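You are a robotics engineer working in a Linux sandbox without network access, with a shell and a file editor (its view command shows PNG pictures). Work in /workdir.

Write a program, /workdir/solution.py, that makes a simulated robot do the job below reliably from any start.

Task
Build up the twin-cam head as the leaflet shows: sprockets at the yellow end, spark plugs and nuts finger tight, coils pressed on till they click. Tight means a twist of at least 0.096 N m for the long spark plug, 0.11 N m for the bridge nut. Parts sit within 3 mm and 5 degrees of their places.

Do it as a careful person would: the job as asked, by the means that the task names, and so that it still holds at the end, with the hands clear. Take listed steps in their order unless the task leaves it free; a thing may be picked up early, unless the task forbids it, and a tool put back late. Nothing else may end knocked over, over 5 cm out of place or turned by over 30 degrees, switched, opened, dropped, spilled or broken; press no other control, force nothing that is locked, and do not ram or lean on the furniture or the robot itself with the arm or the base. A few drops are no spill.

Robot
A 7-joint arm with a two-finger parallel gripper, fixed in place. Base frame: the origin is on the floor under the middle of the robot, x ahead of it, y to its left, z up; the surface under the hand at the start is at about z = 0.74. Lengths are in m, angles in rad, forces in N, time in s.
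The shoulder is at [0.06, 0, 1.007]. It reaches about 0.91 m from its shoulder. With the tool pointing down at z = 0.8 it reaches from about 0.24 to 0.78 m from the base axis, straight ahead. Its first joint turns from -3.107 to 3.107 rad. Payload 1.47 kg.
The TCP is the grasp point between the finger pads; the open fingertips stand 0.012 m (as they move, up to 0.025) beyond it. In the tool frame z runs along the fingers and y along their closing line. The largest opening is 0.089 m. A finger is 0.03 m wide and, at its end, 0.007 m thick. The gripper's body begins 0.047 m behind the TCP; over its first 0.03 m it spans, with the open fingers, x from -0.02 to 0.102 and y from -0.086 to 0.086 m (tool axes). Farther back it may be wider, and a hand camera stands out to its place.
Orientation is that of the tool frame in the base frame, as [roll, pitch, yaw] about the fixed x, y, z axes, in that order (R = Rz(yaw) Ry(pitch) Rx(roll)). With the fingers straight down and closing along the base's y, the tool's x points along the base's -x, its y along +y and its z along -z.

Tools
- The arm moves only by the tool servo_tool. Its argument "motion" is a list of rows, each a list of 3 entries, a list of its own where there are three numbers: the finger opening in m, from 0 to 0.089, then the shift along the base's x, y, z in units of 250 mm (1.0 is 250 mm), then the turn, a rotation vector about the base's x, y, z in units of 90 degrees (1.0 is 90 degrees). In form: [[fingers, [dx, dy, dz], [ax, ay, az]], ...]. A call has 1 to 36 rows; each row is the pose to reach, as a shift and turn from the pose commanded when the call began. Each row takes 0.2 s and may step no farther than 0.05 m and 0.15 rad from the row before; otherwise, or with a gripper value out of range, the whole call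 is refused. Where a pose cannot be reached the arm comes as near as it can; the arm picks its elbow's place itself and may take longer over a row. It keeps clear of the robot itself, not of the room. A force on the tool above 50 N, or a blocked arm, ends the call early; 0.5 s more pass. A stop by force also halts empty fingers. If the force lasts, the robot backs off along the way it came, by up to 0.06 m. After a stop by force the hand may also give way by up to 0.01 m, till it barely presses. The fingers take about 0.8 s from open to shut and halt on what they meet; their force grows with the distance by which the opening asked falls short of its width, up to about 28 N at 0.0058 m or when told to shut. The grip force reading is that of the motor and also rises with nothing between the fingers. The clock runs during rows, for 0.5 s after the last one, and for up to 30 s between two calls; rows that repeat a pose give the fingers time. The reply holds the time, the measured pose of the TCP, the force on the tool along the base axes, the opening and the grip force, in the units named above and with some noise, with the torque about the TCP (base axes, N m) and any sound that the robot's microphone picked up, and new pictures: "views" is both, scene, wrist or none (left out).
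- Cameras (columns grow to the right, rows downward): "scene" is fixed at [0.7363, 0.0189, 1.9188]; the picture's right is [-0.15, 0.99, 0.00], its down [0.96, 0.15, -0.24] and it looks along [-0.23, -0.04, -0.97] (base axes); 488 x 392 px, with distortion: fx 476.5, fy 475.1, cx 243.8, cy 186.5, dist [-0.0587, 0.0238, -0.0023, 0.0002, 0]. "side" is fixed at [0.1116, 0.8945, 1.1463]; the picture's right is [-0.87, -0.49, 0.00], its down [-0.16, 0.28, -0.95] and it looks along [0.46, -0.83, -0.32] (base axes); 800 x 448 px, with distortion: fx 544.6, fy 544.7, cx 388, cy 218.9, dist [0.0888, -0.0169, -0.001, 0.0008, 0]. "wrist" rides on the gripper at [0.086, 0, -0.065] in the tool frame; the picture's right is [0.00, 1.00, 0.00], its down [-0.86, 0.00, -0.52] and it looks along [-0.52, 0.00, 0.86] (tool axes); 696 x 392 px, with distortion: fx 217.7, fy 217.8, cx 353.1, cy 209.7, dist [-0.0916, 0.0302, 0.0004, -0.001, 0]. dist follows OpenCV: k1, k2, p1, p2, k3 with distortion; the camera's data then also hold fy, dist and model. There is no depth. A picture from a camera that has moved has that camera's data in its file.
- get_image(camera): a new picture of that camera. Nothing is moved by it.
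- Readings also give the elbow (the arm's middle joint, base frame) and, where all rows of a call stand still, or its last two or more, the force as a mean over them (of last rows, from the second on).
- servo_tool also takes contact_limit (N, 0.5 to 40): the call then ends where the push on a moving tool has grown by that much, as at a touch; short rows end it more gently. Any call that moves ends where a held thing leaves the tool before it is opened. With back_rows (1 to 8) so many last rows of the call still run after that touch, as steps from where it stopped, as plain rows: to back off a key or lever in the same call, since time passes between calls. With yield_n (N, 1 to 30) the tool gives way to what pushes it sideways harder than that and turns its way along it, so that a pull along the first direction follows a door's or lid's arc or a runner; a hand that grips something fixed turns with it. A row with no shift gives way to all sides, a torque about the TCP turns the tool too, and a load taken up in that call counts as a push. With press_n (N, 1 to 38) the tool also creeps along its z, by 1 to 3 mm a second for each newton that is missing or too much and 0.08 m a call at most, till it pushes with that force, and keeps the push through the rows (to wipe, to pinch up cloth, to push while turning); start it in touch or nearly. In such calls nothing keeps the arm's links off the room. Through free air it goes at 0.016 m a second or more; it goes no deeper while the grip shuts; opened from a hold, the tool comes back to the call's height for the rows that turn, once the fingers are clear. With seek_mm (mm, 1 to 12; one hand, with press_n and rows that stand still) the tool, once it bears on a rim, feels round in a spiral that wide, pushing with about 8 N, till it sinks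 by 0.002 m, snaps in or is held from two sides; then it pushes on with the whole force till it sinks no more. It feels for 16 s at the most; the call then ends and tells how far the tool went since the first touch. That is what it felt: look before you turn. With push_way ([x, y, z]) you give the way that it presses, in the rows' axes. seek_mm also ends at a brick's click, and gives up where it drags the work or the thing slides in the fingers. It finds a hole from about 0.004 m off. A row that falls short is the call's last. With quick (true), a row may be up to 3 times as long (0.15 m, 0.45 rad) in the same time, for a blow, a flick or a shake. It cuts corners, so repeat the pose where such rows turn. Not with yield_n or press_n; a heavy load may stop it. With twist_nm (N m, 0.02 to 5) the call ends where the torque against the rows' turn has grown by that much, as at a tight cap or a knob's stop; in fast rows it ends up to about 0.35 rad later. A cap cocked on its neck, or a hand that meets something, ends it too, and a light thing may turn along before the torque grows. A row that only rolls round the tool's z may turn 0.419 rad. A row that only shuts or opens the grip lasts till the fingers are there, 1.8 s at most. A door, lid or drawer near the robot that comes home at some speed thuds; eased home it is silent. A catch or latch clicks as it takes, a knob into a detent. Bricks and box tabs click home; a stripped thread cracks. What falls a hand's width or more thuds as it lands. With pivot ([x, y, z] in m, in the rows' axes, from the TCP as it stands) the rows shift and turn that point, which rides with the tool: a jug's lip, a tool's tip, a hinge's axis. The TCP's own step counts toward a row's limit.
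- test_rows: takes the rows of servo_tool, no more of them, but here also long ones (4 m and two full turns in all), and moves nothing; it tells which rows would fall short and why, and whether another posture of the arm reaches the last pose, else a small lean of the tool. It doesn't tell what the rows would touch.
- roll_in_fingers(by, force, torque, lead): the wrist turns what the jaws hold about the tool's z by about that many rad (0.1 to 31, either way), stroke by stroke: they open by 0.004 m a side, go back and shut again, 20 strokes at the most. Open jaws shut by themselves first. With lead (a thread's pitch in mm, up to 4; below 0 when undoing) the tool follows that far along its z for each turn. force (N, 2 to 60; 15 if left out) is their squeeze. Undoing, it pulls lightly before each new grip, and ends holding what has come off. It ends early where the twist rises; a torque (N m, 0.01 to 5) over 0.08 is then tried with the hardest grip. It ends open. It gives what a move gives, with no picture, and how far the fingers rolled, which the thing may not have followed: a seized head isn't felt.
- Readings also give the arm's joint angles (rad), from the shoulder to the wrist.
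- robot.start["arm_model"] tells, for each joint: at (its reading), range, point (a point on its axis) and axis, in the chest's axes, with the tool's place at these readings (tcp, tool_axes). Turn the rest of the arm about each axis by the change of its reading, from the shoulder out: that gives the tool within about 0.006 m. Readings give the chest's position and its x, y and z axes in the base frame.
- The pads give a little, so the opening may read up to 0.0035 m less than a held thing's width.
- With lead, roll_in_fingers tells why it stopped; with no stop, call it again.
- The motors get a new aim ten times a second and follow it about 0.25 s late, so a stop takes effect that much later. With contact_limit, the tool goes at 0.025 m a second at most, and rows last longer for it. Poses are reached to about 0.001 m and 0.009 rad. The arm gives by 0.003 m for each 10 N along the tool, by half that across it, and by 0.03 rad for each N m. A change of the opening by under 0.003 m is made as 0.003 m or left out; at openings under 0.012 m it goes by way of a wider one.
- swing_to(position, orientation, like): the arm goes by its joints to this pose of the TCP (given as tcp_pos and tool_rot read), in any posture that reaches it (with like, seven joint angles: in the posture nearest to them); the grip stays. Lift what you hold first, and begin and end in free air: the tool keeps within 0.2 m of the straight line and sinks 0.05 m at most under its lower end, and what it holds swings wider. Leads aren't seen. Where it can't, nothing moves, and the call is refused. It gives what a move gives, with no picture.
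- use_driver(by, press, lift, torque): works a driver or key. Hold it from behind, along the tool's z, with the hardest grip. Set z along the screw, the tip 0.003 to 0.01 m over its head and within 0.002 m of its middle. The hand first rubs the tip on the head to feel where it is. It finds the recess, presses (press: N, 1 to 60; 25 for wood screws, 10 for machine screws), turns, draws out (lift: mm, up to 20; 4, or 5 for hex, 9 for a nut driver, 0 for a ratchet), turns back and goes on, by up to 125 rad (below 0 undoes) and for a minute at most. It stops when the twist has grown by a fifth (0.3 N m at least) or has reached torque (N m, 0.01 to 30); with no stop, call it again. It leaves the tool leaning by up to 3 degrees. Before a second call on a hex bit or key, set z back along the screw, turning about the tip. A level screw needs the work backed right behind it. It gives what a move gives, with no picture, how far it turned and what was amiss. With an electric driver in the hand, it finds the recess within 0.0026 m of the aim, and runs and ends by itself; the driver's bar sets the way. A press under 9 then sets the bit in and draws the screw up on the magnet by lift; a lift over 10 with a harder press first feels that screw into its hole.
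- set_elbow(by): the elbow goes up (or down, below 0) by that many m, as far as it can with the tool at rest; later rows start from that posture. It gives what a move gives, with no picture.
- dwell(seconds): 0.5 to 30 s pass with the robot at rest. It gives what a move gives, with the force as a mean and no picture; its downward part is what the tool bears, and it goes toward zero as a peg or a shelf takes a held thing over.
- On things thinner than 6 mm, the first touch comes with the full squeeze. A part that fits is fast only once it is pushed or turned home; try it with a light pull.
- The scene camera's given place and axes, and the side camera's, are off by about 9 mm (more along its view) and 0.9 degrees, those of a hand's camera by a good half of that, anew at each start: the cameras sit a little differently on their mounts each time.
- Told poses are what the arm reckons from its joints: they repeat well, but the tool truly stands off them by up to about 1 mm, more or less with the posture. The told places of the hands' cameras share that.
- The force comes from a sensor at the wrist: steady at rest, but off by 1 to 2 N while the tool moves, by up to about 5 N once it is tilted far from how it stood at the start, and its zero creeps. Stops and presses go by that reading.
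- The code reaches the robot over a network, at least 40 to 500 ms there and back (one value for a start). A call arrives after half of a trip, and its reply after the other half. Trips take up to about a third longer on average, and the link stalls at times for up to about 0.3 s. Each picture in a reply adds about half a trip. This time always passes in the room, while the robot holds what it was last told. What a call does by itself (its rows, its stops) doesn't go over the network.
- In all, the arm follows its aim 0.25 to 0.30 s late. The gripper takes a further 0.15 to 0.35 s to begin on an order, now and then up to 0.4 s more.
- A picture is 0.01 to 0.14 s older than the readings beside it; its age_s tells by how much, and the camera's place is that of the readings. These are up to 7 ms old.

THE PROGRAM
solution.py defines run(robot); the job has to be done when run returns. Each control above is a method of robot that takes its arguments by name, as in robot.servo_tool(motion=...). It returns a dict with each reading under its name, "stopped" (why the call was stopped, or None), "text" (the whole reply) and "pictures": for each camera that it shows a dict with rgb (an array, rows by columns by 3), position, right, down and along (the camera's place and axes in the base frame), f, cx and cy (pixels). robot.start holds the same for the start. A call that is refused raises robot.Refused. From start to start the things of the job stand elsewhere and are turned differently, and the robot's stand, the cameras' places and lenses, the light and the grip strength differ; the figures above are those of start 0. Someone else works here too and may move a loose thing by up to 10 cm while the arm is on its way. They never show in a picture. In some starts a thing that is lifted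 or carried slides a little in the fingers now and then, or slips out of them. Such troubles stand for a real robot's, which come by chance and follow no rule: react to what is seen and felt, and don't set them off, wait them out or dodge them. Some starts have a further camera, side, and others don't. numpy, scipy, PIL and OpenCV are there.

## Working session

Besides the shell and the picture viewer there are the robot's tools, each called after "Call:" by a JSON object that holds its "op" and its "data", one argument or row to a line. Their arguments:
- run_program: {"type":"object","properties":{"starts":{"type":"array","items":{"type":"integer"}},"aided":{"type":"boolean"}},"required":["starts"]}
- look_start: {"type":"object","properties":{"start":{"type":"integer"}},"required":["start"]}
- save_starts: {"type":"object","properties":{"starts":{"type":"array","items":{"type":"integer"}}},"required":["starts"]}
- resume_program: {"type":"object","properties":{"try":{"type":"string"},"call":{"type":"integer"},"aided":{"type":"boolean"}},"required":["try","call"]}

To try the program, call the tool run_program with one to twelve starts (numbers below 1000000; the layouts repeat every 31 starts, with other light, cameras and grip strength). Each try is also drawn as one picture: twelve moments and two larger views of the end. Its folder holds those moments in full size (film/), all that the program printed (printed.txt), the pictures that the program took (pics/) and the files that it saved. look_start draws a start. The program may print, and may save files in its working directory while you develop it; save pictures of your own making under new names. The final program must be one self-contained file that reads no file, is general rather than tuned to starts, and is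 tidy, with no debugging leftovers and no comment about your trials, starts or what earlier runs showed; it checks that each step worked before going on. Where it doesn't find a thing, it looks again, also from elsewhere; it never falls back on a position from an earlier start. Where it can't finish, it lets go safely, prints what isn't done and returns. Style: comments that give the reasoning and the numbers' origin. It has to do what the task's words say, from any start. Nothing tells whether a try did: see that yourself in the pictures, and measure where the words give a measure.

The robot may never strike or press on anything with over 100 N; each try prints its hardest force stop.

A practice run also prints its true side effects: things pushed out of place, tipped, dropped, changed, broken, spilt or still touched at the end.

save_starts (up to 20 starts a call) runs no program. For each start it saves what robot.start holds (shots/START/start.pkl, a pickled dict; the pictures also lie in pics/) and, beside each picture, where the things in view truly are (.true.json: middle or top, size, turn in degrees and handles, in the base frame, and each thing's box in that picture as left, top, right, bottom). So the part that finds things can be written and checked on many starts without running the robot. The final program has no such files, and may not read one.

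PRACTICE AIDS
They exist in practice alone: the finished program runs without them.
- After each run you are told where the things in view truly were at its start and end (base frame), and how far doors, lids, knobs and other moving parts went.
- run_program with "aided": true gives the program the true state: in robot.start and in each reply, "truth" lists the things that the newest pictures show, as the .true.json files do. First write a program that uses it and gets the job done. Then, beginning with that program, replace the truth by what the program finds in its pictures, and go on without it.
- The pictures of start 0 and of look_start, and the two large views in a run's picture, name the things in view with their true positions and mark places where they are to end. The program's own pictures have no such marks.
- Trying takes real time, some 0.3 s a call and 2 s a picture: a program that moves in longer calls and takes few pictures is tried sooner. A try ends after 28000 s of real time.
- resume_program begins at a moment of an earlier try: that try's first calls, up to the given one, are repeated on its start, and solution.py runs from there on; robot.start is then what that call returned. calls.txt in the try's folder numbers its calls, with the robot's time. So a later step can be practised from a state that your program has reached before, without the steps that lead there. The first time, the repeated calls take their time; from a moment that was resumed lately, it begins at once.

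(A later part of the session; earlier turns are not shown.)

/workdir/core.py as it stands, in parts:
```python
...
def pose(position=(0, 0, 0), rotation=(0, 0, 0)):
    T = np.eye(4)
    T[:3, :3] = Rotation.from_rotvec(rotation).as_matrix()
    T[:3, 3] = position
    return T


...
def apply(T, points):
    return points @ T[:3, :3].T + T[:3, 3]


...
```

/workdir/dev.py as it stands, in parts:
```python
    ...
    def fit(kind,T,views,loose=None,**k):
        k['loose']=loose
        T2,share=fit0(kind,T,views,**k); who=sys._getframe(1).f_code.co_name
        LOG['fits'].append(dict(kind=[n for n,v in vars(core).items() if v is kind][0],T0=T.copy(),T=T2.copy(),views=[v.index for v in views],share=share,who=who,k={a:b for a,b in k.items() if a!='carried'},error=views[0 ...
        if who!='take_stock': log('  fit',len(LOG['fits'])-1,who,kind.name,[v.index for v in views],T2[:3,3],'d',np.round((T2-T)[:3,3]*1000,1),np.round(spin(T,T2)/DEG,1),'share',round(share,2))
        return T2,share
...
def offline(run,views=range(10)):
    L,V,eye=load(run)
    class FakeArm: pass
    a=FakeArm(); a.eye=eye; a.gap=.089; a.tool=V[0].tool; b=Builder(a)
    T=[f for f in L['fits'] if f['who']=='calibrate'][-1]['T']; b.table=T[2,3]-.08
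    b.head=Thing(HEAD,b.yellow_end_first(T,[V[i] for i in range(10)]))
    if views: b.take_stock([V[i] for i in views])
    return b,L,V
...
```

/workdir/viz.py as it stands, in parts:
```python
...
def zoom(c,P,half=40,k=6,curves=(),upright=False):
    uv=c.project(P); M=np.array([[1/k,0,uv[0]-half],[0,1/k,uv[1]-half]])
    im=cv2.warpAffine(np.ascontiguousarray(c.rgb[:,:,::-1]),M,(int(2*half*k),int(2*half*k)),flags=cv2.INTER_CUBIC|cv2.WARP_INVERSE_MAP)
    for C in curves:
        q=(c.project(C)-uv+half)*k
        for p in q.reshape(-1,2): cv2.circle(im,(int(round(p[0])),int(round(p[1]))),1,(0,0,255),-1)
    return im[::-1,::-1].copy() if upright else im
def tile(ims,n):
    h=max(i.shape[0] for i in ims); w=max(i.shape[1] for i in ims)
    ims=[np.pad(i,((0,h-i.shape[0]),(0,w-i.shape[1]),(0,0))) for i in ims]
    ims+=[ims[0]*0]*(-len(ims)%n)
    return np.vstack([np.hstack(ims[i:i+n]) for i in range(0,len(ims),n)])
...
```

```bash
cd /workdir && cat dev.py exp1.py t7.py lg.sh ov.py viz.py; ls; ls runs* 2>/dev/null | head -50
```

```text
"""development harness: logs views and fits"""
import sys,pickle,time,traceback
sys.path.insert(0,'/workdir')
import numpy as np, core, cv2
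from core import *
np.set_printoptions(precision=4,suppress=True,linewidth=170)
LOG=dict(views=[],fits=[]); F=None
def log(*a):
    print(*a,file=F,flush=True)
def caller():
    f=sys._getframe(2)
    while f.f_code.co_name in('look','move','g','look_at','<listcomp>','travel'): f=f.f_back
    return f.f_code.co_name
def install(robot):
    global F
    F=open('log.txt','w')
    look0=Arm.view
    def look(self):
        v=look0(self); v.index=len(LOG['views']); p=dict(self.reply['pictures']['wrist']); p['rgb']=cv2.imencode('.png',p['rgb'])[1]
        LOG['views'].append(dict(pic=p,tool=v.tool,gap=v.gap,truth=self.reply.get('truth'),time=self.reply['time'],q=self.reply['joint angles'],who=caller(),error=self.eye.error.copy()))
        log('  look',v.index,caller(),round(self.reply['time']),v.tool[:3,3],'q',np.round(self.reply['joint angles'],2)); return v
    Arm.view=look
    fit0=core.fit
    def fit(kind,T,views,loose=None,**k):
        k['loose']=loose
        T2,share=fit0(kind,T,views,**k); who=sys._getframe(1).f_code.co_name
        LOG['fits'].append(dict(kind=[n for n,v in vars(core).items() if v is kind][0],T0=T.copy(),T=T2.copy(),views=[v.index for v in views],share=share,who=who,k={a:b for a,b in k.items() if a!='carried'},error=views[0].eye.error.copy()))
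        if who!='take_stock': log('  fit',len(LOG['fits'])-1,who,kind.name,[v.index for v in views],T2[:3,3],'d',np.round((T2-T)[:3,3]*1000,1),np.round(spin(T,T2)/DEG,1),'share',round(share,2))
        return T2,share
    core.fit=fit
    note0=Arm.note
    def note(self,r):
        if r['stopped'] or 'out of reach' in r['text'] or 'heard' in r['text']:
            log('  stop',sys._getframe(2).f_code.co_name,round(r['time']),r['tcp_pos'],'F',r['wrist_force'],'g',r['finger_gap'],r['stopped'],extra(r))
        elif sys._getframe(2).f_code.co_name=='screw': log('   stroke',round(r['time']),r['tcp_pos'],'F',r['wrist_force'],'T',r['ft_torque'],'g',r['finger_gap'])
        return note0(self,r)
    Arm.note=note
    sw=robot.swing_to
    def swing_to(**k):
        try: return sw(**k)
        except robot.Refused as e: log('  REFUSED',e,np.round(k['position'],3),np.round(k['like'],2)); raise
    robot.swing_to=swing_to
def extra(o):
    return [l[:200] for l in o['text'].split('\n') if l.split(':')[0] not in ('time','tcp_pos','tool_rot','wrist_force','ft_torque','finger_gap','grasp_force','joint angles','elbow','chest position','chest axes',"joints allow a turn about the tool's z of") and not (o['stopped'] and o['stopped'] in l)]
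def save():
    pickle.dump(LOG,open('log.pkl','wb'))
def load(run):
    L=pickle.load(open(f'/workdir/runs/{run}/log.pkl','rb')); eye=Eye(); eye.doubt=.004; eye.error=L['fits'][-1]['error']
    class Lazy(dict):
        def __missing__(s,i):
            d=L['views'][i]; p=dict(d['pic']); p['rgb']=cv2.imdecode(p['rgb'],1); v=View(p,d['tool'],d['gap'],eye); v.index=i; v.truth=d['truth']; s[i]=v; return v
    return L,Lazy(),eye
def offline(run,views=range(10)):
    L,V,eye=load(run)
    class FakeArm: pass
    a=FakeArm(); a.eye=eye; a.gap=.089; a.tool=V[0].tool; b=Builder(a)
    T=[f for f in L['fits'] if f['who']=='calibrate'][-1]['T']; b.table=T[2,3]-.08
    b.head=Thing(HEAD,b.yellow_end_first(T,[V[i] for i in range(10)]))
    if views: b.take_stock([V[i] for i in views])
    return b,L,V
def trace(cls,*names):
    for n in names:
        def wrapit(f,n=n):
            def g(self,*a,**k):
                t=time.time(); arm=getattr(self,'arm',self); lab=''
                if a and hasattr(a[0],'part'): lab=a[0].part.name+' '+str(np.round(a[0].pose[:3,3],4))
                if n=='take': T=a[0].pose@a[1].tool; lab+=f' z{np.round(T[:3,2],2)} twist {twist(T)/DEG:.0f} mounts {a[1].mounts}'
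                if n in('mount','take','recover','put_down'): log('>>',n,lab,round(arm.reply['time']))
                try: r=f(self,*a,**k)
                except Trouble as e:
                    if n in('mount','recover'): log('!! TROUBLE',n,e)
                    raise
                if n=='take_stock':
                    for th in self.things: log('   ',th.kind.name,th.pose[:3,3],round(heading(th.pose@inv(th.kind.stance))/DEG))
                if n=='calibrate': log('eye',arm.eye.error,'table',round(self.table,4),'head',self.head.pose[:3,3],round(heading(self.head.pose)/DEG,2))
                if n in('shut','insert','screw','stay') and (n!='stay' or 'press_n' in k): log('  ',n,k or '',arm.tool[:3,3],'gap',arm.gap,'F',arm.reply['wrist_force'],'T',arm.reply['ft_torque'],r if n=='screw' else '',extra(arm.reply))
                if n=='mount': log('   real',round(time.time()-t))
                return r
            return g
        setattr(cls,n,wrapit(getattr(cls,n)))
def main(robot,job=None):
    install(robot); trace(Builder,'mount','take','recover','put_down','take_stock','calibrate','insert','screw'); trace(Arm,'shut','stay')
    try: (job or core.run)(robot)
    finally: save()
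from dev import *
def settle(b,th):
    T=th.pose.copy(); part=th.part
    if part is BRIDGE:
        F=th.level; th.pose=pose(T[:3,3],Z*heading(F))@inv(F)@T; th.pose[2,3]=b.table+.009; return
    a=th.axis; goal=Z*np.sign(a[2]) if abs(a[2])>.7 else unit(a*(1,1,0)); w=np.cross(a,goal)
    th.pose=pose(rotation=unit(w)*np.arcsin(min(norm(w),1)))@T; th.pose[:3,3]=T[:3,3]; th.pose[2,3]=b.table+{TAPPET:.0135,NUT:.0062,PLUG:.008}[part]
def truth_of(b,th):
    P=th.pose[:3,3]; ts=[t for t in b.arm.reply['truth'] if th.kind.name.split()[-1] in t['name'] and norm(np.array(t['centre'])-P)<.09]
    return min(ts,key=lambda t:norm(np.array(t['centre'])-P)) if ts else None
def shots(b,th,tag,n=3):
    v=b.look_at(th.pose[:3,3],range_=.18); P=th.pose[:3,3]; t=None
    if th.part is NUT:
        m=Plan([v],b.table,P[:2]-.06,P[:2]+.06).match(NUT,most=1,lift=round((P[2]-b.table)/MM-6))
        if m: th.pose[:2,3]=m[0][1][:2,3]
    else:
        t=truth_of(b,th); log('truth',t)
        if t: th.pose[:3,3]=t['centre']+.0009*Z
    vs=[v]+[b.look_at(th.pose[:3,3],Z+.7*np.array([np.cos(a),np.sin(a),0]),.15) for a in (bearing(th.pose)+np.array([.6,2.2,-1.6][:n]))]
    LOG.setdefault('fallen',[]).append(dict(tag=tag,part=th.kind.name,pose=th.pose.copy(),views=[v.index for v in vs],truth=t)); log('FALLEN',tag,th.pose[:3,3],th.axis,[v.index for v in vs])
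def lay(b,th,up,tag,views=None):
    grip,goal=b.moving_grip(th,None,up); log('missing',b.righting(th,grip,up)[1]/DEG)
    b.take(th,grip,views); b.put_down(goal); settle(b,th); shots(b,th,tag)
def attempt(b,f,*a):
    try: f(*a)
    except Trouble as e:
        log('!! TROUBLE',e); b.held=b.carried=None; b.arm.holding=False; b.arm.rise(1.03)
def near(b,part): return sorted([t for t in b.things if t.part is part and t.stands==(part in(TAPPET,NUT,PLUG)) and t.pose[2,3]<.8],key=lambda t:abs(apart(t.pose,pose(SHOULDER))-.58))
def drop(b,part,P,way,tag):
    """lets go while moving over the point P (head frame)"""
    th=near(b,part)[0]; vs=b.look_closely(th); seat=[s for s in SEATS if s.part is part][0]; g=b.mounting_grip(th,seat); b.take(th,g,vs)
    T=b.head.pose@shift(*P)@b.way_onto(seat,g); T[:3,3]=apply(b.head.pose,np.array(P)*MM); tool=T@g.tool; d=b.head.pose[:3,:3]@np.array(way)*.02
    b.carry(pose(-2*d)@tool); arm=b.arm; arm.holding=False; t0=arm.tool
    arm.send([pose(d*k)@t0 for k in range(1,5)],t0,[0]+[arm.gap+.012]*3); b.held=b.carried=None; b.back_off()
    th.pose=T.copy(); th.pose[2,3]=(b.table+.08 if abs(P[0])<103 and abs(P[1])<83 else b.table)+part.rest*MM*(part is not PLUG)
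    LOG.setdefault('over',[]).append(b.check_head().index); shots(b,th,tag,2); b.things.append(th)
def job(robot):
    b=Builder(Arm(robot)); b.survey()
    if abs(robot.start['tcp_pos'][1]-.1796)<1e-3:
        def plug():
            th=near(b,PLUG)[0]; vs=b.look_closely(th)
            g=next(b.picks(th,[g for g in grips_for(th) if g.tool[2,2]>-.9 and g.tool[2,0]<0])); b.take(th,g,vs)
            tool=pose((.55,-.47,0),Z*-.7)@DOWN@turn(Y,58*DEG); tool[2,3]=b.table+.003-apply(tool,np.vstack([*hand_points(24),b.carried]))[:,2].min()
            b.put_down(tool@inv(g.tool)); settle(b,th); shots(b,th,'plug')
        attempt(b,plug)
        LOG['over']=[b.check_head().index]
        attempt(b,drop,b,TAPPET,(0,-20,45),(0,1,0),'tappet drop')
        attempt(b,drop,b,TAPPET,(-55,20,85),(1,0,0),'tappet drop high')
        attempt(b,drop,b,NUT,(55,-15,75),(0,1,0),'nut drop')
        attempt(b,drop,b,PLUG,(10,40,75),(1,0,0),'plug drop')
        attempt(b,drop,b,TAPPET,(0,-170,-20),(1,0,0),'tappet mat')
        LOG['sweep2']=[v.index for v in b.sweep()]
        T=pickle.load(open('/workdir/runs/016_start0/log.pkl','rb'))['views'][39]['tool']
        b.travel(raised(T,60))
        b.arm.note(robot.swing_to(position=T[:3,3].tolist(),orientation=Rotation.from_matrix(T[:3,:3]).as_euler('xyz').tolist(),like=[0.45,0.07,-0.09,2.43,-2.44,-0.13,2.31]))
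        log(b.arm.reply['joint angles']); b.arm.rise(1.03); log(b.arm.reply['joint angles'],b.arm.tool[:3,3])
    else:
        w=b.way_onto
        def onto(seat,grip):
            if seat is SEATS[-2]: seat=replace(seat,pose=seat.pose@turn(Z,100*DEG))
            return w(seat,grip)
        b.way_onto=onto
        for s in [SEATS[i] for i in (0,1,11,13,17,18,19)]: attempt(b,b.mount,s)
def run(robot): main(robot,job)
from ov import *
import time
def rested(b,thing,tops):
    level, options = thing.level, []
    for slope in np.arange(-30, 31, 3) * DEG if not thing.stands else (0,):
        T = level @ turn(Y, slope) @ inv(level) @ thing.pose
        at = apply(T, thing.part.hull)
        options.append(raised(T, np.max(tops[b.plan.cells(at)] + b.table - at[:, 2]) / MM))
    return min(options, key=lambda T: T[2, 3])
cases=[('015_start0',TAPPET,(.428,.369),0,(39,40,41,42)),('015_start0',TAPPET,(.437,-.518),0,(44,)),('015_start0',TAPPET,(.48,.37),0,(39,40,41,42)),
('016_start0',NUT,(.4235,.4027),0,(20,21,22,23)),('016_start0',NUT,(.4235,.4027),0,(25,26,27,28)),('016_start0',NUT,(.4805,.339),0,(32,33,34,35)),('016_start0',NUT,(.425,.2915),0,(32,33,34,35)),
('017_start0',PLUG,(.571,-.485),140,(20,21,22,23)),('017_start0',TAPPET,(.565,-.052),0,(29,30,31)),('017_start0',TAPPET,(.618,-.072),0,(50,51,52)),('017_start0',PLUG,(.584,-.067),-60,(50,51,52)),('017_start0',TAPPET,(.398,-.013),0,(57,58,59)),
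('017_start0',TAPPET,(.525,-.03),0,(29,30,31)),('017_start0',TAPPET,(.59,-.02),0,(29,30,31)),('017_start0',PLUG,(.54,-.03),90,(29,30,31))]
ims=[]; last=None
for run,part,xy,yaw,vs in cases:
    if run!=last:
        b,L,V=offline(run,()); b.lay_out([V[i] for i in range(10)]); tops=widened(b.relief(),.002); last=run
    views=[V[i] for i in vs]; kind=FALLEN[part]; res=[]; t=time.time()
    for S in kind.stances:
        T=rested(b,Thing(kind,pose((xy[0]+.002,xy[1]-.002,.76),Z*yaw*DEG)@S),tops)
        T,s=fit(kind,T,views,axes=Thing(kind,T).level,obstacles=b.obstacles(),start=8); res.append((s,T))
    res.sort(key=lambda r:-r[0]); T=res[0][1]
    other=[f'{s:.2f}({np.arccos(np.clip(T2[:3,2]@T[:3,2],-1,1))/DEG:.0f})' for s,T2 in res[1:] if T2[:3,2]@T[:3,2]<.95][:3]
    print(run,part.name,vs,round(res[0][0],2),T[:3,3],np.round(T[:3,2],2),other,shim_is_up(T,views) if part is TAPPET else '',round(time.time()-t,1))
    h={NUT:22,TAPPET:36,PLUG:60}[part]
    ims.append(overlay(views[-1],kind,T,half=h,k=140/h,obst=b.obstacles()))
cv2.imwrite('v/a.png',viz.tile(ims,5))
#!/bin/bash
# lg.sh run from to
sed -n "${2:-1},${3:-\$}p" runs/$1/log.txt | sed -e 's/ q \[.*//' -e "s/stopped in row [0-9]*: the force on the tool changed.*/touch/" -e "s/'mean force: [^]]*]'//" -e 's/  */ /g' | grep -v "look [0-9]* sweep" | cut -c1-200
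from dev import *
import viz
def overlay(v,kind,T,half=60,k=4,obst=(),extra=(),centre=None,edges=True):
    P=T[:3,3] if centre is None else centre
    im=viz.zoom(v,P,half=half,k=k); uv0=v.project(P)
    def dot(q,c,r=1):
        for p in (q-uv0+half)*k: cv2.circle(im,(int(round(p[0])),int(round(p[1]))),r,c,-1)
    if edges:
        own,_,_=outline(kind,T,v.camera[:3,3]); pts=apply(T,own); m=v.unhidden()
        seen=in_sight(v,m,pts,placed(T,kind.solids)+list(obst))
        dot(v.project(pts[seen]),(0,255,255))
        o,uv,ac,n=find_edges(v,m,kind,T,placed(T,kind.solids)+list(obst),3)
        dot(uv,(255,0,255))
    for C in extra: dot(v.project(apply(T,np.array(C)*MM)),(0,255,0))
    return im
def poly(pts,n=8):
    pts=np.array(pts,float); return np.vstack([np.linspace(a,b,n,endpoint=False) for a,b in zip(pts,np.roll(pts,-1,0))])
def rect(x,y,z): return poly([(x[0],y[0],z),(x[1],y[0],z),(x[1],y[1],z),(x[0],y[1],z)])
from lib1 import *
def ortho(c,o,ax,ay,w,h,res=.00025,grid=.01):
    # picture of the plane through o spanned by ax (right), ay (up)
    xs=np.arange(-w/2,w/2+1e-9,res); ys=np.arange(h/2,-h/2-1e-9,-res)
    P=np.array(o)+xs[None,:,None]*np.array(ax)+ys[:,None,None]*np.array(ay)
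    uv=c.project(P).astype(np.float32)
    im=cv2.remap(np.ascontiguousarray(c.rgb[:,:,::-1]),uv[...,0],uv[...,1],cv2.INTER_CUBIC)
    if grid:
        for x in np.arange(-int(w/2/grid),int(w/2/grid)+1)*grid:
            for y in np.arange(-int(h/2/grid),int(h/2/grid)+1)*grid:
                p=(int(round((x+w/2)/res)),int(round((h/2-y)/res)))
                cv2.drawMarker(im,p,(0,0,255) if abs(x)<1e-6 or abs(y)<1e-6 else (0,255,255),cv2.MARKER_CROSS,5,1)
    return im
def zoom(c,P,half=40,k=6,curves=(),upright=False):
    uv=c.project(P); M=np.array([[1/k,0,uv[0]-half],[0,1/k,uv[1]-half]])
    im=cv2.warpAffine(np.ascontiguousarray(c.rgb[:,:,::-1]),M,(int(2*half*k),int(2*half*k)),flags=cv2.INTER_CUBIC|cv2.WARP_INVERSE_MAP)
    for C in curves:
        q=(c.project(C)-uv+half)*k
        for p in q.reshape(-1,2): cv2.circle(im,(int(round(p[0])),int(round(p[1]))),1,(0,0,255),-1)
    return im[::-1,::-1].copy() if upright else im
def tile(ims,n):
    h=max(i.shape[0] for i in ims); w=max(i.shape[1] for i in ims)
    ims=[np.pad(i,((0,h-i.shape[0]),(0,w-i.shape[1]),(0,0))) for i in ims]
    ims+=[ims[0]*0]*(-len(ims)%n)
    return np.vstack([np.hstack(ims[i:i+n]) for i in range(0,len(ims),n)])
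def circle(c,r,n=48):
    t=np.arange(n)*2*np.pi/n; return np.array(c)+r*np.c_[np.cos(t),np.sin(t),0*t]
__pycache__
ba0.py
ba1.py
build.sh
core.py
data.py
dev.py
ef.py
exp1.py
kin0.py
lg.sh
lib0.py
lib1.py
m5.py
ov.py
pics
runs
shots
solution.py
src
src_016
start0
t1.py
t2.py
t2b.py
t2c.py
t3.py
t4.py
t5.py
t6.py
t7.py
tr.py
v
v004.npy
viz.py
x004.npy
003_start0
004_start0
005_start0
006_start0
007_start0
008_start0
009_start0
010_start0
011_start0
011_start1
011_start10
011_start3
011_start4
011_start6
011_start7
011_start8
012_start0
013_start8
014_start0
015_start0
015_start1
016_start0
016_start1
017_start0
017_start1
```

```bash
cd /workdir && ./lg.sh 017_start1 | head -70; echo ....; ./lg.sh 014_start0 | grep -E ">>|!!|real|screw|insert" | cut -c1-170 | head -120
```

```text
 look 10 calibrate 45 [0.5214 0.0059 0.9501]
 look 11 calibrate 50 [0.5219 0.0049 0.9499]
 look 12 calibrate 55 [0.5225 0.0045 0.9498]
 look 13 calibrate 60 [0.5222 0.0051 0.9496]
 fit 0 calibrate head [10, 11, 12, 13] [0.5201 0.0003 0.82 ] d [0.3 0.8 0. ] [ 0. 0. -0.] share 0.95
 look 14 calibrate 70 [ 0.5209 -0.0395 0.9401]
 look 15 calibrate 75 [0.4799 0. 0.9392]
 look 16 calibrate 80 [0.5211 0.0407 0.94 ]
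 fit 1 calibrate head [10, 11, 12, 13, 14, 15, 16, 1, 2, 3, 6, 7, 8] [0.5202 0.0004 0.8212] d [0.1 0.1 1.2] [ 0. 0. -0.2] share 0.96
eye [ 0.0026 -0.0026 0.0076 -0.0086 0.0035 0.0052] table 0.7412 head [0.5202 0.0004 0.8212] -89.96
 leaflet [ 0.751 -0.038 0.7412] -2
 tray [0.589 0.2995 0.7412] 90
 cradle [ 0.547 -0.336 0.7412] 91
 rack [ 0.3835 -0.286 0.7412] -87
 inlet camshaft [ 0.5032 -0.3383 0.7845] -88
 exhaust camshaft [ 0.6841 -0.4105 0.768 ] 140
 bridge [0.4335 0.266 0.7523] 7
 bridge [0.3891 0.0455 0.7521] 102
 coil [ 0.3204 -0.3909 0.7549] -123
 coil [ 0.3846 -0.3172 0.8016] -170
 spark plug [ 0.3804 -0.2506 0.7892] 0
 spark plug [ 0.3766 -0.1907 0.7892] 0
 tappet [0.3467 0.4253 0.7539] 0
 tappet [0.6313 0.4808 0.7541] 0
 tappet [0.3707 0.3387 0.754 ] 0
 tappet [0.7088 0.1547 0.7539] 0
 tappet [0.7153 0.4254 0.754 ] 0
 tappet [0.6984 0.0115 0.7539] 0
 tappet [0.467 0.1569 0.754 ] 0
 tappet [0.3292 0.1765 0.7541] 0
 nut [0.4704 0.4157 0.7471] 0
 nut [0.3797 0.483 0.7472] 0
 nut [0.4598 0.3614 0.7471] 0
 nut [0.3991 0.4245 0.7472] 0
>> mount spark plug [-0.04 0. 0.033] 80
 look 17 look_closely 104 [ 0.3614 -0.1714 0.8759]
 fit 35 refit spark plug [17] [ 0.3763 -0.1908 0.7892] d [-0.4 -0.2 -0. ] [-0. 0.1 -0. ] share 0.94
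>> take spark plug [ 0.3763 -0.1908 0.7892] z[-0. -0. -1.] twist -1 mounts True 104
 look 18 take 109 [ 0.3761 -0.1909 0.8749]
 fit 36 take spark plug [18] [ 0.3765 -0.1913 0.7891] d [ 0.3 -0.4 -0.1] [ 0.1 -0. -0. ] share 0.98
 fit 37 take spark plug [17, 18] [ 0.3759 -0.1908 0.7889] d [-0.4 0. -0.3] [ 0.1 0.3 -0. ] share 0.97
 shut [ 0.3755 -0.1904 0.815 ] gap 0.0102 F [-0.2, -0.1, 0.2] T [0.04, -0.03, 0.01] []
 look 19 carry 124 [0.5192 0.0402 0.9284]
 fit 38 check_grip spark plug [19] [0.5194 0.0402 0.9022] d [ 0.1 0. -0.2] [0. 0.2 0. ] share 0.17
 stop feel 129 [0.5199, 0.0401, 0.8909] F [-0.4, 0.1, -0.5] g 0.0102 touch
 stay {'press_n': 8, 'seek_mm': 4, 'push_way': [0, 0, -1]} [0.518 0.0401 0.8798] gap 0.0102 F [13.6, 0.6, 1.9] T [-0.01, -0.24, -0.04] [, 'the tool went since the first touch: [-0.0013, -0.0002, -0.00
 stop feel 148 [0.518, 0.0401, 0.8798] F [-0.1, 0.3, 0.9] g 0.0102 touch
 insert [0.518 0.0401 0.8798] gap 0.0102 F [-0.1, 0.3, 0.9] T [0.0, -0.02, -0.01] []
 stroke 155 [0.5188, 0.0398, 0.8791] F [3.4, -0.3, 0.2] T [0.07, 0.06, 0.02] g 0.0102
....
>> mount spark plug [-0.04 0. 0.033] 67
>> take spark plug [ 0.4606 -0.2134 0.7889] z[-0. -0.01 -1. ] twist 2 mounts True 91
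 look 19 insert 112 [ 0.5701 -0.011 0.9402]
 insert [ 0.5701 -0.0103 0.8789] gap 0.0104 F [0.2, -0.4, 0.3] T [0.05, 0.03, 0.0] []
 screw [ 0.57 -0.0103 0.8742] gap 0.0164 F [0.0, -0.4, 0.0] T [0.08, -0.02, 0.0] 24.836 [, 'fingers rolled: 6.336', 'strokes: 6']
 real 139
>> mount spark plug [0.04 0. 0.033] 234
>> take spark plug [ 0.4498 -0.2724 0.7887] z[ 0. -0.01 -1. ] twist -5 mounts True 244
 look 23 insert 262 [ 0.5687 -0.0911 0.9393]
 insert [ 0.5698 -0.0904 0.8795] gap 0.0104 F [-0.4, 0.1, 0.4] T [0.03, -0.04, 0.01] []
 screw [ 0.5697 -0.0903 0.8742] gap 0.0172 F [-0.1, -0.2, -0.2] T [0.04, -0.02, 0.02] 24.836 [, 'fingers rolled: 6.336', 'strokes: 5']
 real 131
>> mount tappet [-0.022 -0.045 -0.001] 372
>> take tappet [ 0.3981 -0.013 0.7537] z[-0. -0. -1.] twist 13 mounts True 382
 look 27 insert 405 [ 0.524 -0.029 0.8845]
 insert [ 0.5249 -0.0285 0.848 ] gap 0.028 F [0.5, -0.4, 0.9] T [0.07, -0.08, 0.02] []
 real 36
>> mount tappet [-0.022 0.045 -0.001] 414
>> take tappet [0.5327 0.2549 0.7539] z[ 0. -0. -1.] twist -2 mounts True 423
 look 31 insert 444 [ 0.615 -0.0289 0.8852]
 insert [ 0.6152 -0.0288 0.8483] gap 0.0276 F [-0.8, -0.5, 0.3] T [0.08, -0.09, 0.02] []
 real 36
>> mount tappet [ 0.022 -0.045 -0.001] 453
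>> take tappet [0.521 0.4364 0.7537] z[ 0. -0. -1.] twist -2 mounts True 462
 look 35 insert 485 [ 0.5246 -0.0726 0.8845]
 insert [ 0.525 -0.072 0.8476] gap 0.0276 F [-0.3, -0.5, 0.8] T [0.05, -0.08, 0.02] []
 real 37
>> mount tappet [ 0.022 0.045 -0.001] 494
>> take tappet [ 0.6953 -0.0366 0.7535] z[ 0. -0. -1.] twist -3 mounts True 504
 look 39 insert 526 [ 0.6145 -0.0722 0.8846]
 insert [ 0.6154 -0.0723 0.8482] gap 0.028 F [-0.9, -0.8, 0.6] T [0.06, -0.08, 0.02] []
 real 35
>> mount tappet [-0.058 -0.045 -0.001] 535
>> take tappet [0.5956 0.4201 0.7538] z[ 0. -0. -1.] twist -7 mounts True 546
!! TROUBLE mount the fingers shut to 0 mm on the tappet
>> recover 560
>> mount tappet [-0.058 -0.045 -0.001] 594
>> take tappet [0.7397 0.2446 0.7535] z[ 0.18 0.18 -0.97] twist -25 mounts False 615
>> put_down 629
>> take tappet [0.4834 0.2654 0.7531] z[ 0. 0. -1.] twist 0 mounts True 646
 look 57 insert 669 [0.5245 0.0079 0.8851]
 insert [0.5231 0.0077 0.848 ] gap 0.0276 F [-0.1, 0.0, 0.3] T [0.05, -0.05, 0.01] []
 real 96
>> mount tappet [-0.058 0.045 -0.001] 696
>> take tappet [0.6453 0.4312 0.7538] z[ 0.22 0.13 -0.97] twist 6 mounts False 706
>> put_down 720
>> take tappet [0.4481 0.3757 0.7536] z[-0. -0. -1.] twist 0 mounts True 731
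 look 63 insert 754 [0.615 0.0071 0.885 ]
 insert [0.6148 0.0066 0.8482] gap 0.028 F [-0.7, 0.1, -0.1] T [0.04, -0.07, 0.01] []
 real 54
>> mount tappet [ 0.058 -0.045 -0.001] 762
>> take tappet [0.7489 0.3317 0.7536] z[ 0.22 0.13 -0.97] twist -4 mounts False 772
>> put_down 786
>> take tappet [0.4844 0.2655 0.7538] z[ 0. 0. -1.] twist 0 mounts True 802
 look 69 insert 825 [ 0.5249 -0.1091 0.8847]
 insert [ 0.5248 -0.1083 0.8482] gap 0.028 F [-0.8, -0.2, 0.1] T [0.06, -0.06, 0.02] []
 real 67
>> mount tappet [ 0.058 0.045 -0.001] 838
>> take tappet [0.7237 0.45 0.7537] z[ 0.43 0.25 -0.87] twist 4 mounts False 849
>> put_down 862
!! TROUBLE mount it slipped out of the fingers
>> recover 868
>> mount tappet [ 0.058 0.045 -0.001] 897
>> take tappet [0.461 0.3693 0.7537] z[ 0. -0. -1.] twist -2 mounts True 915
!! TROUBLE mount it slipped out of the fingers
>> recover 931
>> mount tappet [ 0.058 0.045 -0.001] 965
>> take tappet [0.5263 0.2676 0.7538] z[ 0. -0. -1.] twist -0 mounts True 982
 look 97 insert 1004 [ 0.615 -0.1084 0.8842]
 insert [ 0.6147 -0.1081 0.8478] gap 0.028 F [0.1, -1.0, 0.1] T [0.0, -0.11, 0.01] []
 real 34
>> mount inlet camshaft [ 0. -0.045 0.027] 1011
>> take inlet camshaft [ 0.6135 -0.3119 0.7836] z[-0. -0. -1.] twist 61 mounts True 1022
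 look 103 insert 1046 [ 0.5252 -0.0498 0.9016]
 insert [ 0.5252 -0.0497 0.8648] gap 0.0184 F [-1.3, -0.2, -5.6] T [0.07, -0.03, 0.2] []
 real 39
>> mount exhaust camshaft [0. 0.045 0.027] 1055
>> take exhaust camshaft [ 0.7024 -0.3112 0.7835] z[ 0.17 -0. -0.98] twist 65 mounts True 1072
 look 109 insert 1094 [ 0.612 -0.0514 0.9009]
 insert [ 0.6119 -0.0501 0.865 ] gap 0.0188 F [-0.4, -0.1, -5.5] T [0.1, -0.04, 0.0] []
 real 40
>> mount bridge [-0.092 0. 0.0385] 1103
>> take bridge [0.4365 0.1229 0.7525] z[ 0. 0. -1.] twist -146 mounts True 1113
 look 113 insert 1140 [0.57 0.0423 0.9391]
 insert [0.5703 0.0409 0.8853] gap 0.018 F [-0.2, -0.2, 0.0] T [0.06, -0.09, 0.01] []
 real 40
>> mount bridge [0.092 0. 0.0385] 1150
>> take bridge [0.4759 0.1951 0.7525] z[-0. -0. -1.] twist 35 mounts True 1159
 look 117 insert 1182 [ 0.5704 -0.1441 0.9386]
 insert [ 0.571 -0.1426 0.8839] gap 0.018 F [-0.8, -0.4, -0.7] T [0.06, -0.13, 0.0] []
 real 37
>> mount nut [-0.092 -0.0685 0.0574] 1192
>> take nut [0.3624 0.2013 0.7408] z[ 0. -0. -1.] twist 4 mounts True 1201
 look 121 insert 1222 [0.5012 0.0412 0.9342]
 insert [0.5014 0.0418 0.9081] gap 0.0132 F [-0.7, -0.2, 0.1] T [0.07, -0.12, 0.0] []
 screw [0.5011 0.0424 0.9017] gap 0.0212 F [-0.1, -0.4, -0.4] T [0.07, -0.03, 0.0] 37.472 [, 'fingers rolled: 3.438', 'strokes: 4']
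 real 253
>> mount nut [-0.092 0.0685 0.0574] 1384
>> take nut [0.4251 0.2915 0.7408] z[ 0. -0. -1.] twist -6 mounts True 1392
 look 125 insert 1413 [0.6378 0.0427 0.9339]
 insert [0.6389 0.0413 0.9088] gap 0.0132 F [0.0, 0.0, -0.1] T [0.06, 0.01, 0.0] []
 screw [0.6387 0.0418 0.9014] gap 0.0212 F [-0.1, -0.2, -0.7] T [0.05, -0.02, 0.0] 37.821 [, 'fingers rolled: 3.613', 'strokes: 4']
 real 263
>> mount nut [ 0.092 -0.0685 0.0574] 1574
>> take nut [0.347 0.4029 0.7408] z[ 0. -0. -1.] twist -5 mounts True 1583
 look 129 insert 1605 [ 0.5005 -0.1435 0.9338]
 insert [ 0.5004 -0.1421 0.9101] gap 0.0128 F [-0.1, 0.1, -0.1] T [0.05, 0.04, 0.0] []
 screw [ 0.5007 -0.1423 0.9027] gap 0.0212 F [0.2, 0.0, -0.8] T [0.01, 0.03, 0.01] 37.88399999999999 [, 'fingers rolled: 0.192', 'strokes: 2']
 real 610
>> mount nut [0.092 0.0685 0.0574] 1958
>> take nut [0.5114 0.3231 0.7408] z[ 0. -0. -1.] twist 6 mounts True 1967
!! TROUBLE mount it slipped out of the fingers
>> recover 1986
>> mount nut [0.092 0.0685 0.0574] 2017
!! TROUBLE mount the nut does not look as expected
>> recover 2032
>> mount nut [0.092 0.0685 0.0574] 2062
!! TROUBLE mount the nut does not look as expected
>> recover 2077
```

View /workdir/start0/pics/000_scene.png

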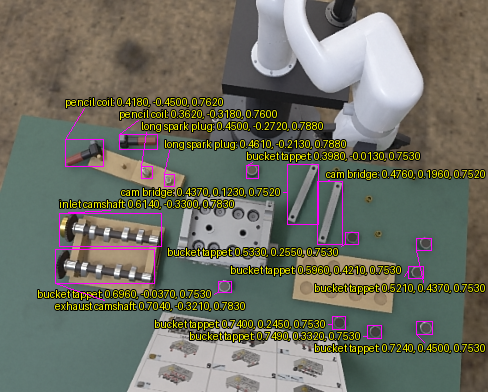

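```bash
cd /workdir && ./lg.sh 014_start0 | grep -E "fit [0-9]+ (insert|check_grip|check_head|mount)" | sed -e 's/\[[0-9. -]*\] d/d/' | cut -c1-130; ls runs/ | wc -l; for r in 011_start1 011_start8 013_start8; do ls runs/$r | tr '\n' ' '; echo; done
```

```text
 fit 45 check_grip spark plug [19] d [-0.3 0. 0.7] [0. 0. 0.] share 0.17
 fit 46 mount spark plug [20] d [-0. -0.1 -0.1] [0. 0. 0.] share 0.9
 fit 51 check_grip spark plug [23] d [-0.2 0. 0.3] [ 0.1 0.3 -0. ] share 0.17
 fit 52 mount spark plug [24] d [ 0. 0.2 -0.2] [0. 0. 0.] share 0.85
 fit 57 check_grip tappet [27] d [-0.5 0. -0.2] [-0. -0.9 -0. ] share 0.85
 fit 58 mount tappet [28] d [-0.1 0.1 -0.6] [0. 0. 0.] share 0.53
 fit 63 check_grip tappet [31] d [-0.1 0.1 -0.2] [-0. -1.4 0. ] share 0.56
 fit 64 mount tappet [32] d [-0.1 -0. -1.5] [0. 0. 0.] share 0.5
 fit 69 check_grip tappet [35] d [-0.7 -0. 0.1] [ 0. -1.3 0. ] share 0.91
 fit 70 mount tappet [36] d [-0.1 0.1 -1. ] [0. 0. 0.] share 0.5
 fit 75 check_grip tappet [39] d [-0. 0.1 -0.3] [-0. -1.7 -0. ] share 0.55
 fit 76 mount tappet [40] d [-0.1 0. -1.4] [0. 0. 0.] share 0.5
 fit 115 check_grip tappet [57] d [ 0.1 0.2 -0.2] [-0.8 -0.2 0. ] share 0.66
 fit 116 mount tappet [58] d [-0.2 -0. -1.2] [ 0. 0. -0.] share 0.44
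 fit 124 check_grip tappet [63] d [ 0. 0.5 -0.7] [ 1.3 -0.4 0. ] share 0.56
 fit 125 mount tappet [64] d [ 0. 0. -0.5] [0. 0. 0.] share 0.0
 fit 133 check_grip tappet [69] d [-0. -0.3 0.1] [ 1.3 -0.4 -0. ] share 0.68
 fit 134 mount tappet [70] d [-0.3 0. -1.2] [0. 0. 0.] share 0.5
 fit 196 check_grip tappet [97] d [-0. -0.1 0.7] [ 1.5 0.4 -0. ] share 0.59
 fit 197 mount tappet [98] d [-0. -0.1 -2.4] [0. 0. 0.] share 0.22
 fit 202 check_grip inlet camshaft [103] d [-0.1 -0.2 0.3] [ 0.1 -0. 0. ] share 0.84
 fit 203 mount inlet camshaft [104] d [-0.1 0. -1.1] [ 0. 0. -0.] share 0.79
 fit 208 check_grip exhaust camshaft [109] d [ 0.1 0.4 -0.2] [ 0. -0. 0.] share 0.78
 fit 209 mount exhaust camshaft [110] d [ 0.5 -0. -0.8] [0. 0. 0.] share 0.8
 fit 214 check_grip bridge [113] d [ 1.1 -0.1 0.4] [-0. -1.4 0. ] share 0.77
 fit 215 mount bridge [114] d [0. 0.2 1.1] [ 0. 0. -0.] share 0.49
 fit 220 check_grip bridge [117] d [-0.3 0.1 -0.8] [0. 0.1 0. ] share 0.67
 fit 221 mount bridge [118] d [ 0.4 -0.3 0.5] [0. 0. 0.] share 0.62
 fit 226 check_grip nut [121] d [-0.1 -0. 0.1] [-0. 1.3 0. ] share 1.0
 fit 227 mount nut [122] d [-0.1 0.1 -1.5] [ 0. 0. -0.] share 0.49
 fit 232 check_grip nut [125] d [-0.2 0.1 0.1] [0. 1.9 0. ] share 1.0
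 fit 233 mount nut [126] d [ 0. 0. -1.6] [0. 0. 0.] share 0.51
 fit 238 check_grip nut [129] d [ 0.6 -0.5 -1.7] [0.1 0.1 0. ] share 0.92
 fit 239 mount nut [130] d [-0.1 -0.1 -2.3] [0. 0. 0.] share 0.59
25
calls.txt film film.png pics printed.txt solution.py 
calls.txt film film.png pics printed.txt solution.py 
calls.txt film film.png log.pkl log.txt pics printed.txt solution.py 
```

```bash
cd /workdir && cat > t8.py <<'E'
from ov import *
b,L,V=offline('014_start0',())
ims=[viz.zoom(V[i],b.head.pose[:3,3],half=115,k=2.2) for i in (58,64,98,110,118,130)]
cv2.imwrite('v/a.png',viz.tile(ims,3))
for i in (20,24,28,58,64,98,104,110,118,130):
    T,s=fit(HEAD,b.head.pose,[V[i]],loose=(2,2,.3,0,0,1),start=3); print(i,round(s,2),np.round((T-b.head.pose)[:3,3]*1000,1))
E
python3 t8.py
```

```text
20 0.87 [-0.  -0.3  0.2]
24 0.86 [-0. -0. -0.]
28 0.75 [0.  0.1 0. ]
58 0.5 [ 0.3 -0.6  0. ]
64 0.49 [-0.  -0.1  0.1]
98 0.46 [-0.3  0.2  0.1]
104 0.37 [ 0.4 -0.4 -0.1]
110 0.34 [-0.2  0.2  0. ]
118 0.33 [0.6 0.6 0.1]
130 0.32 [-0.1  1.4 -0.1]
```

View /workdir/v/a.png

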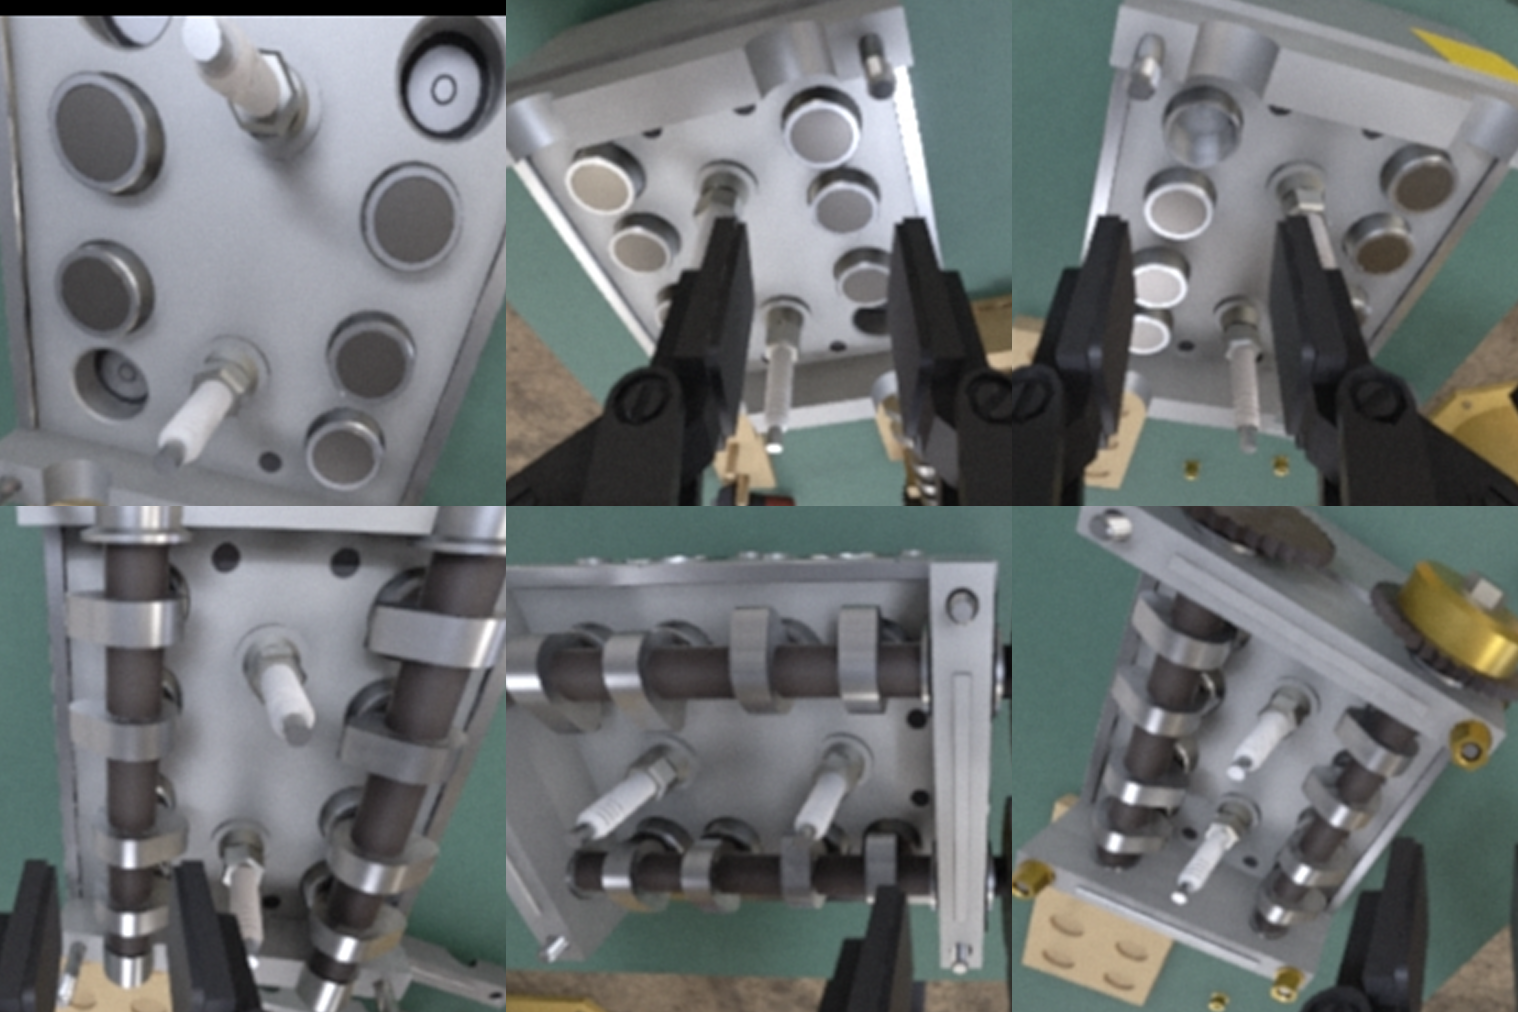

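```bash
cd /workdir && cat > t8.py <<'E'
from ov import *
b,L,V=offline('014_start0',())
fs=[f for f in L['fits'] if f['kind'] in('INLET','EXHAUST') and f['who']!='take_stock']
for f in fs: print(f['who'],f['kind'],f['views'],round(f['share'],2))
f=[f for f in fs if f['kind']=='INLET' and len(f['views'])==4][0]; T=f['T']
ims=[]
t=np.linspace(0,2*np.pi,40)
def circ(x,y,r): return apply(T,np.c_[0*t+x,y+r*np.cos(t),r*np.sin(t)]*MM)
for i in f['views']:
    cs=[circ(x,0,15) for x in (-15,15)]+[circ(x,np.sign(x)*13,9) for x in (-15,15)]
    ims.append(viz.zoom(V[i],T[:3,3],half=75,k=4.5,curves=cs))
f=[f for f in fs if f['kind']=='EXHAUST'][-1]; T=f['T']
for i in (118,130):
    cs=[circ(x,0,15) for x in (-15,15,-51)]+[circ(x,np.sign(x)*13,9) for x in (-15,15,-51)]
    ims.append(viz.zoom(V[i],T[:3,3],half=75,k=4.5,curves=cs))
cv2.imwrite('v/a.png',viz.tile(ims,3))
E
python3 t8.py
```

```text
refit INLET [99, 100, 101] 0.91
take INLET [102] 0.82
take INLET [99, 100, 101, 102] 0.9
check_grip INLET [103] 0.84
mount INLET [104] 0.79
refit EXHAUST [105, 106, 107] 0.88
take EXHAUST [108] 0.79
take EXHAUST [105, 106, 107, 108] 0.88
check_grip EXHAUST [109] 0.78
mount EXHAUST [110] 0.8
```

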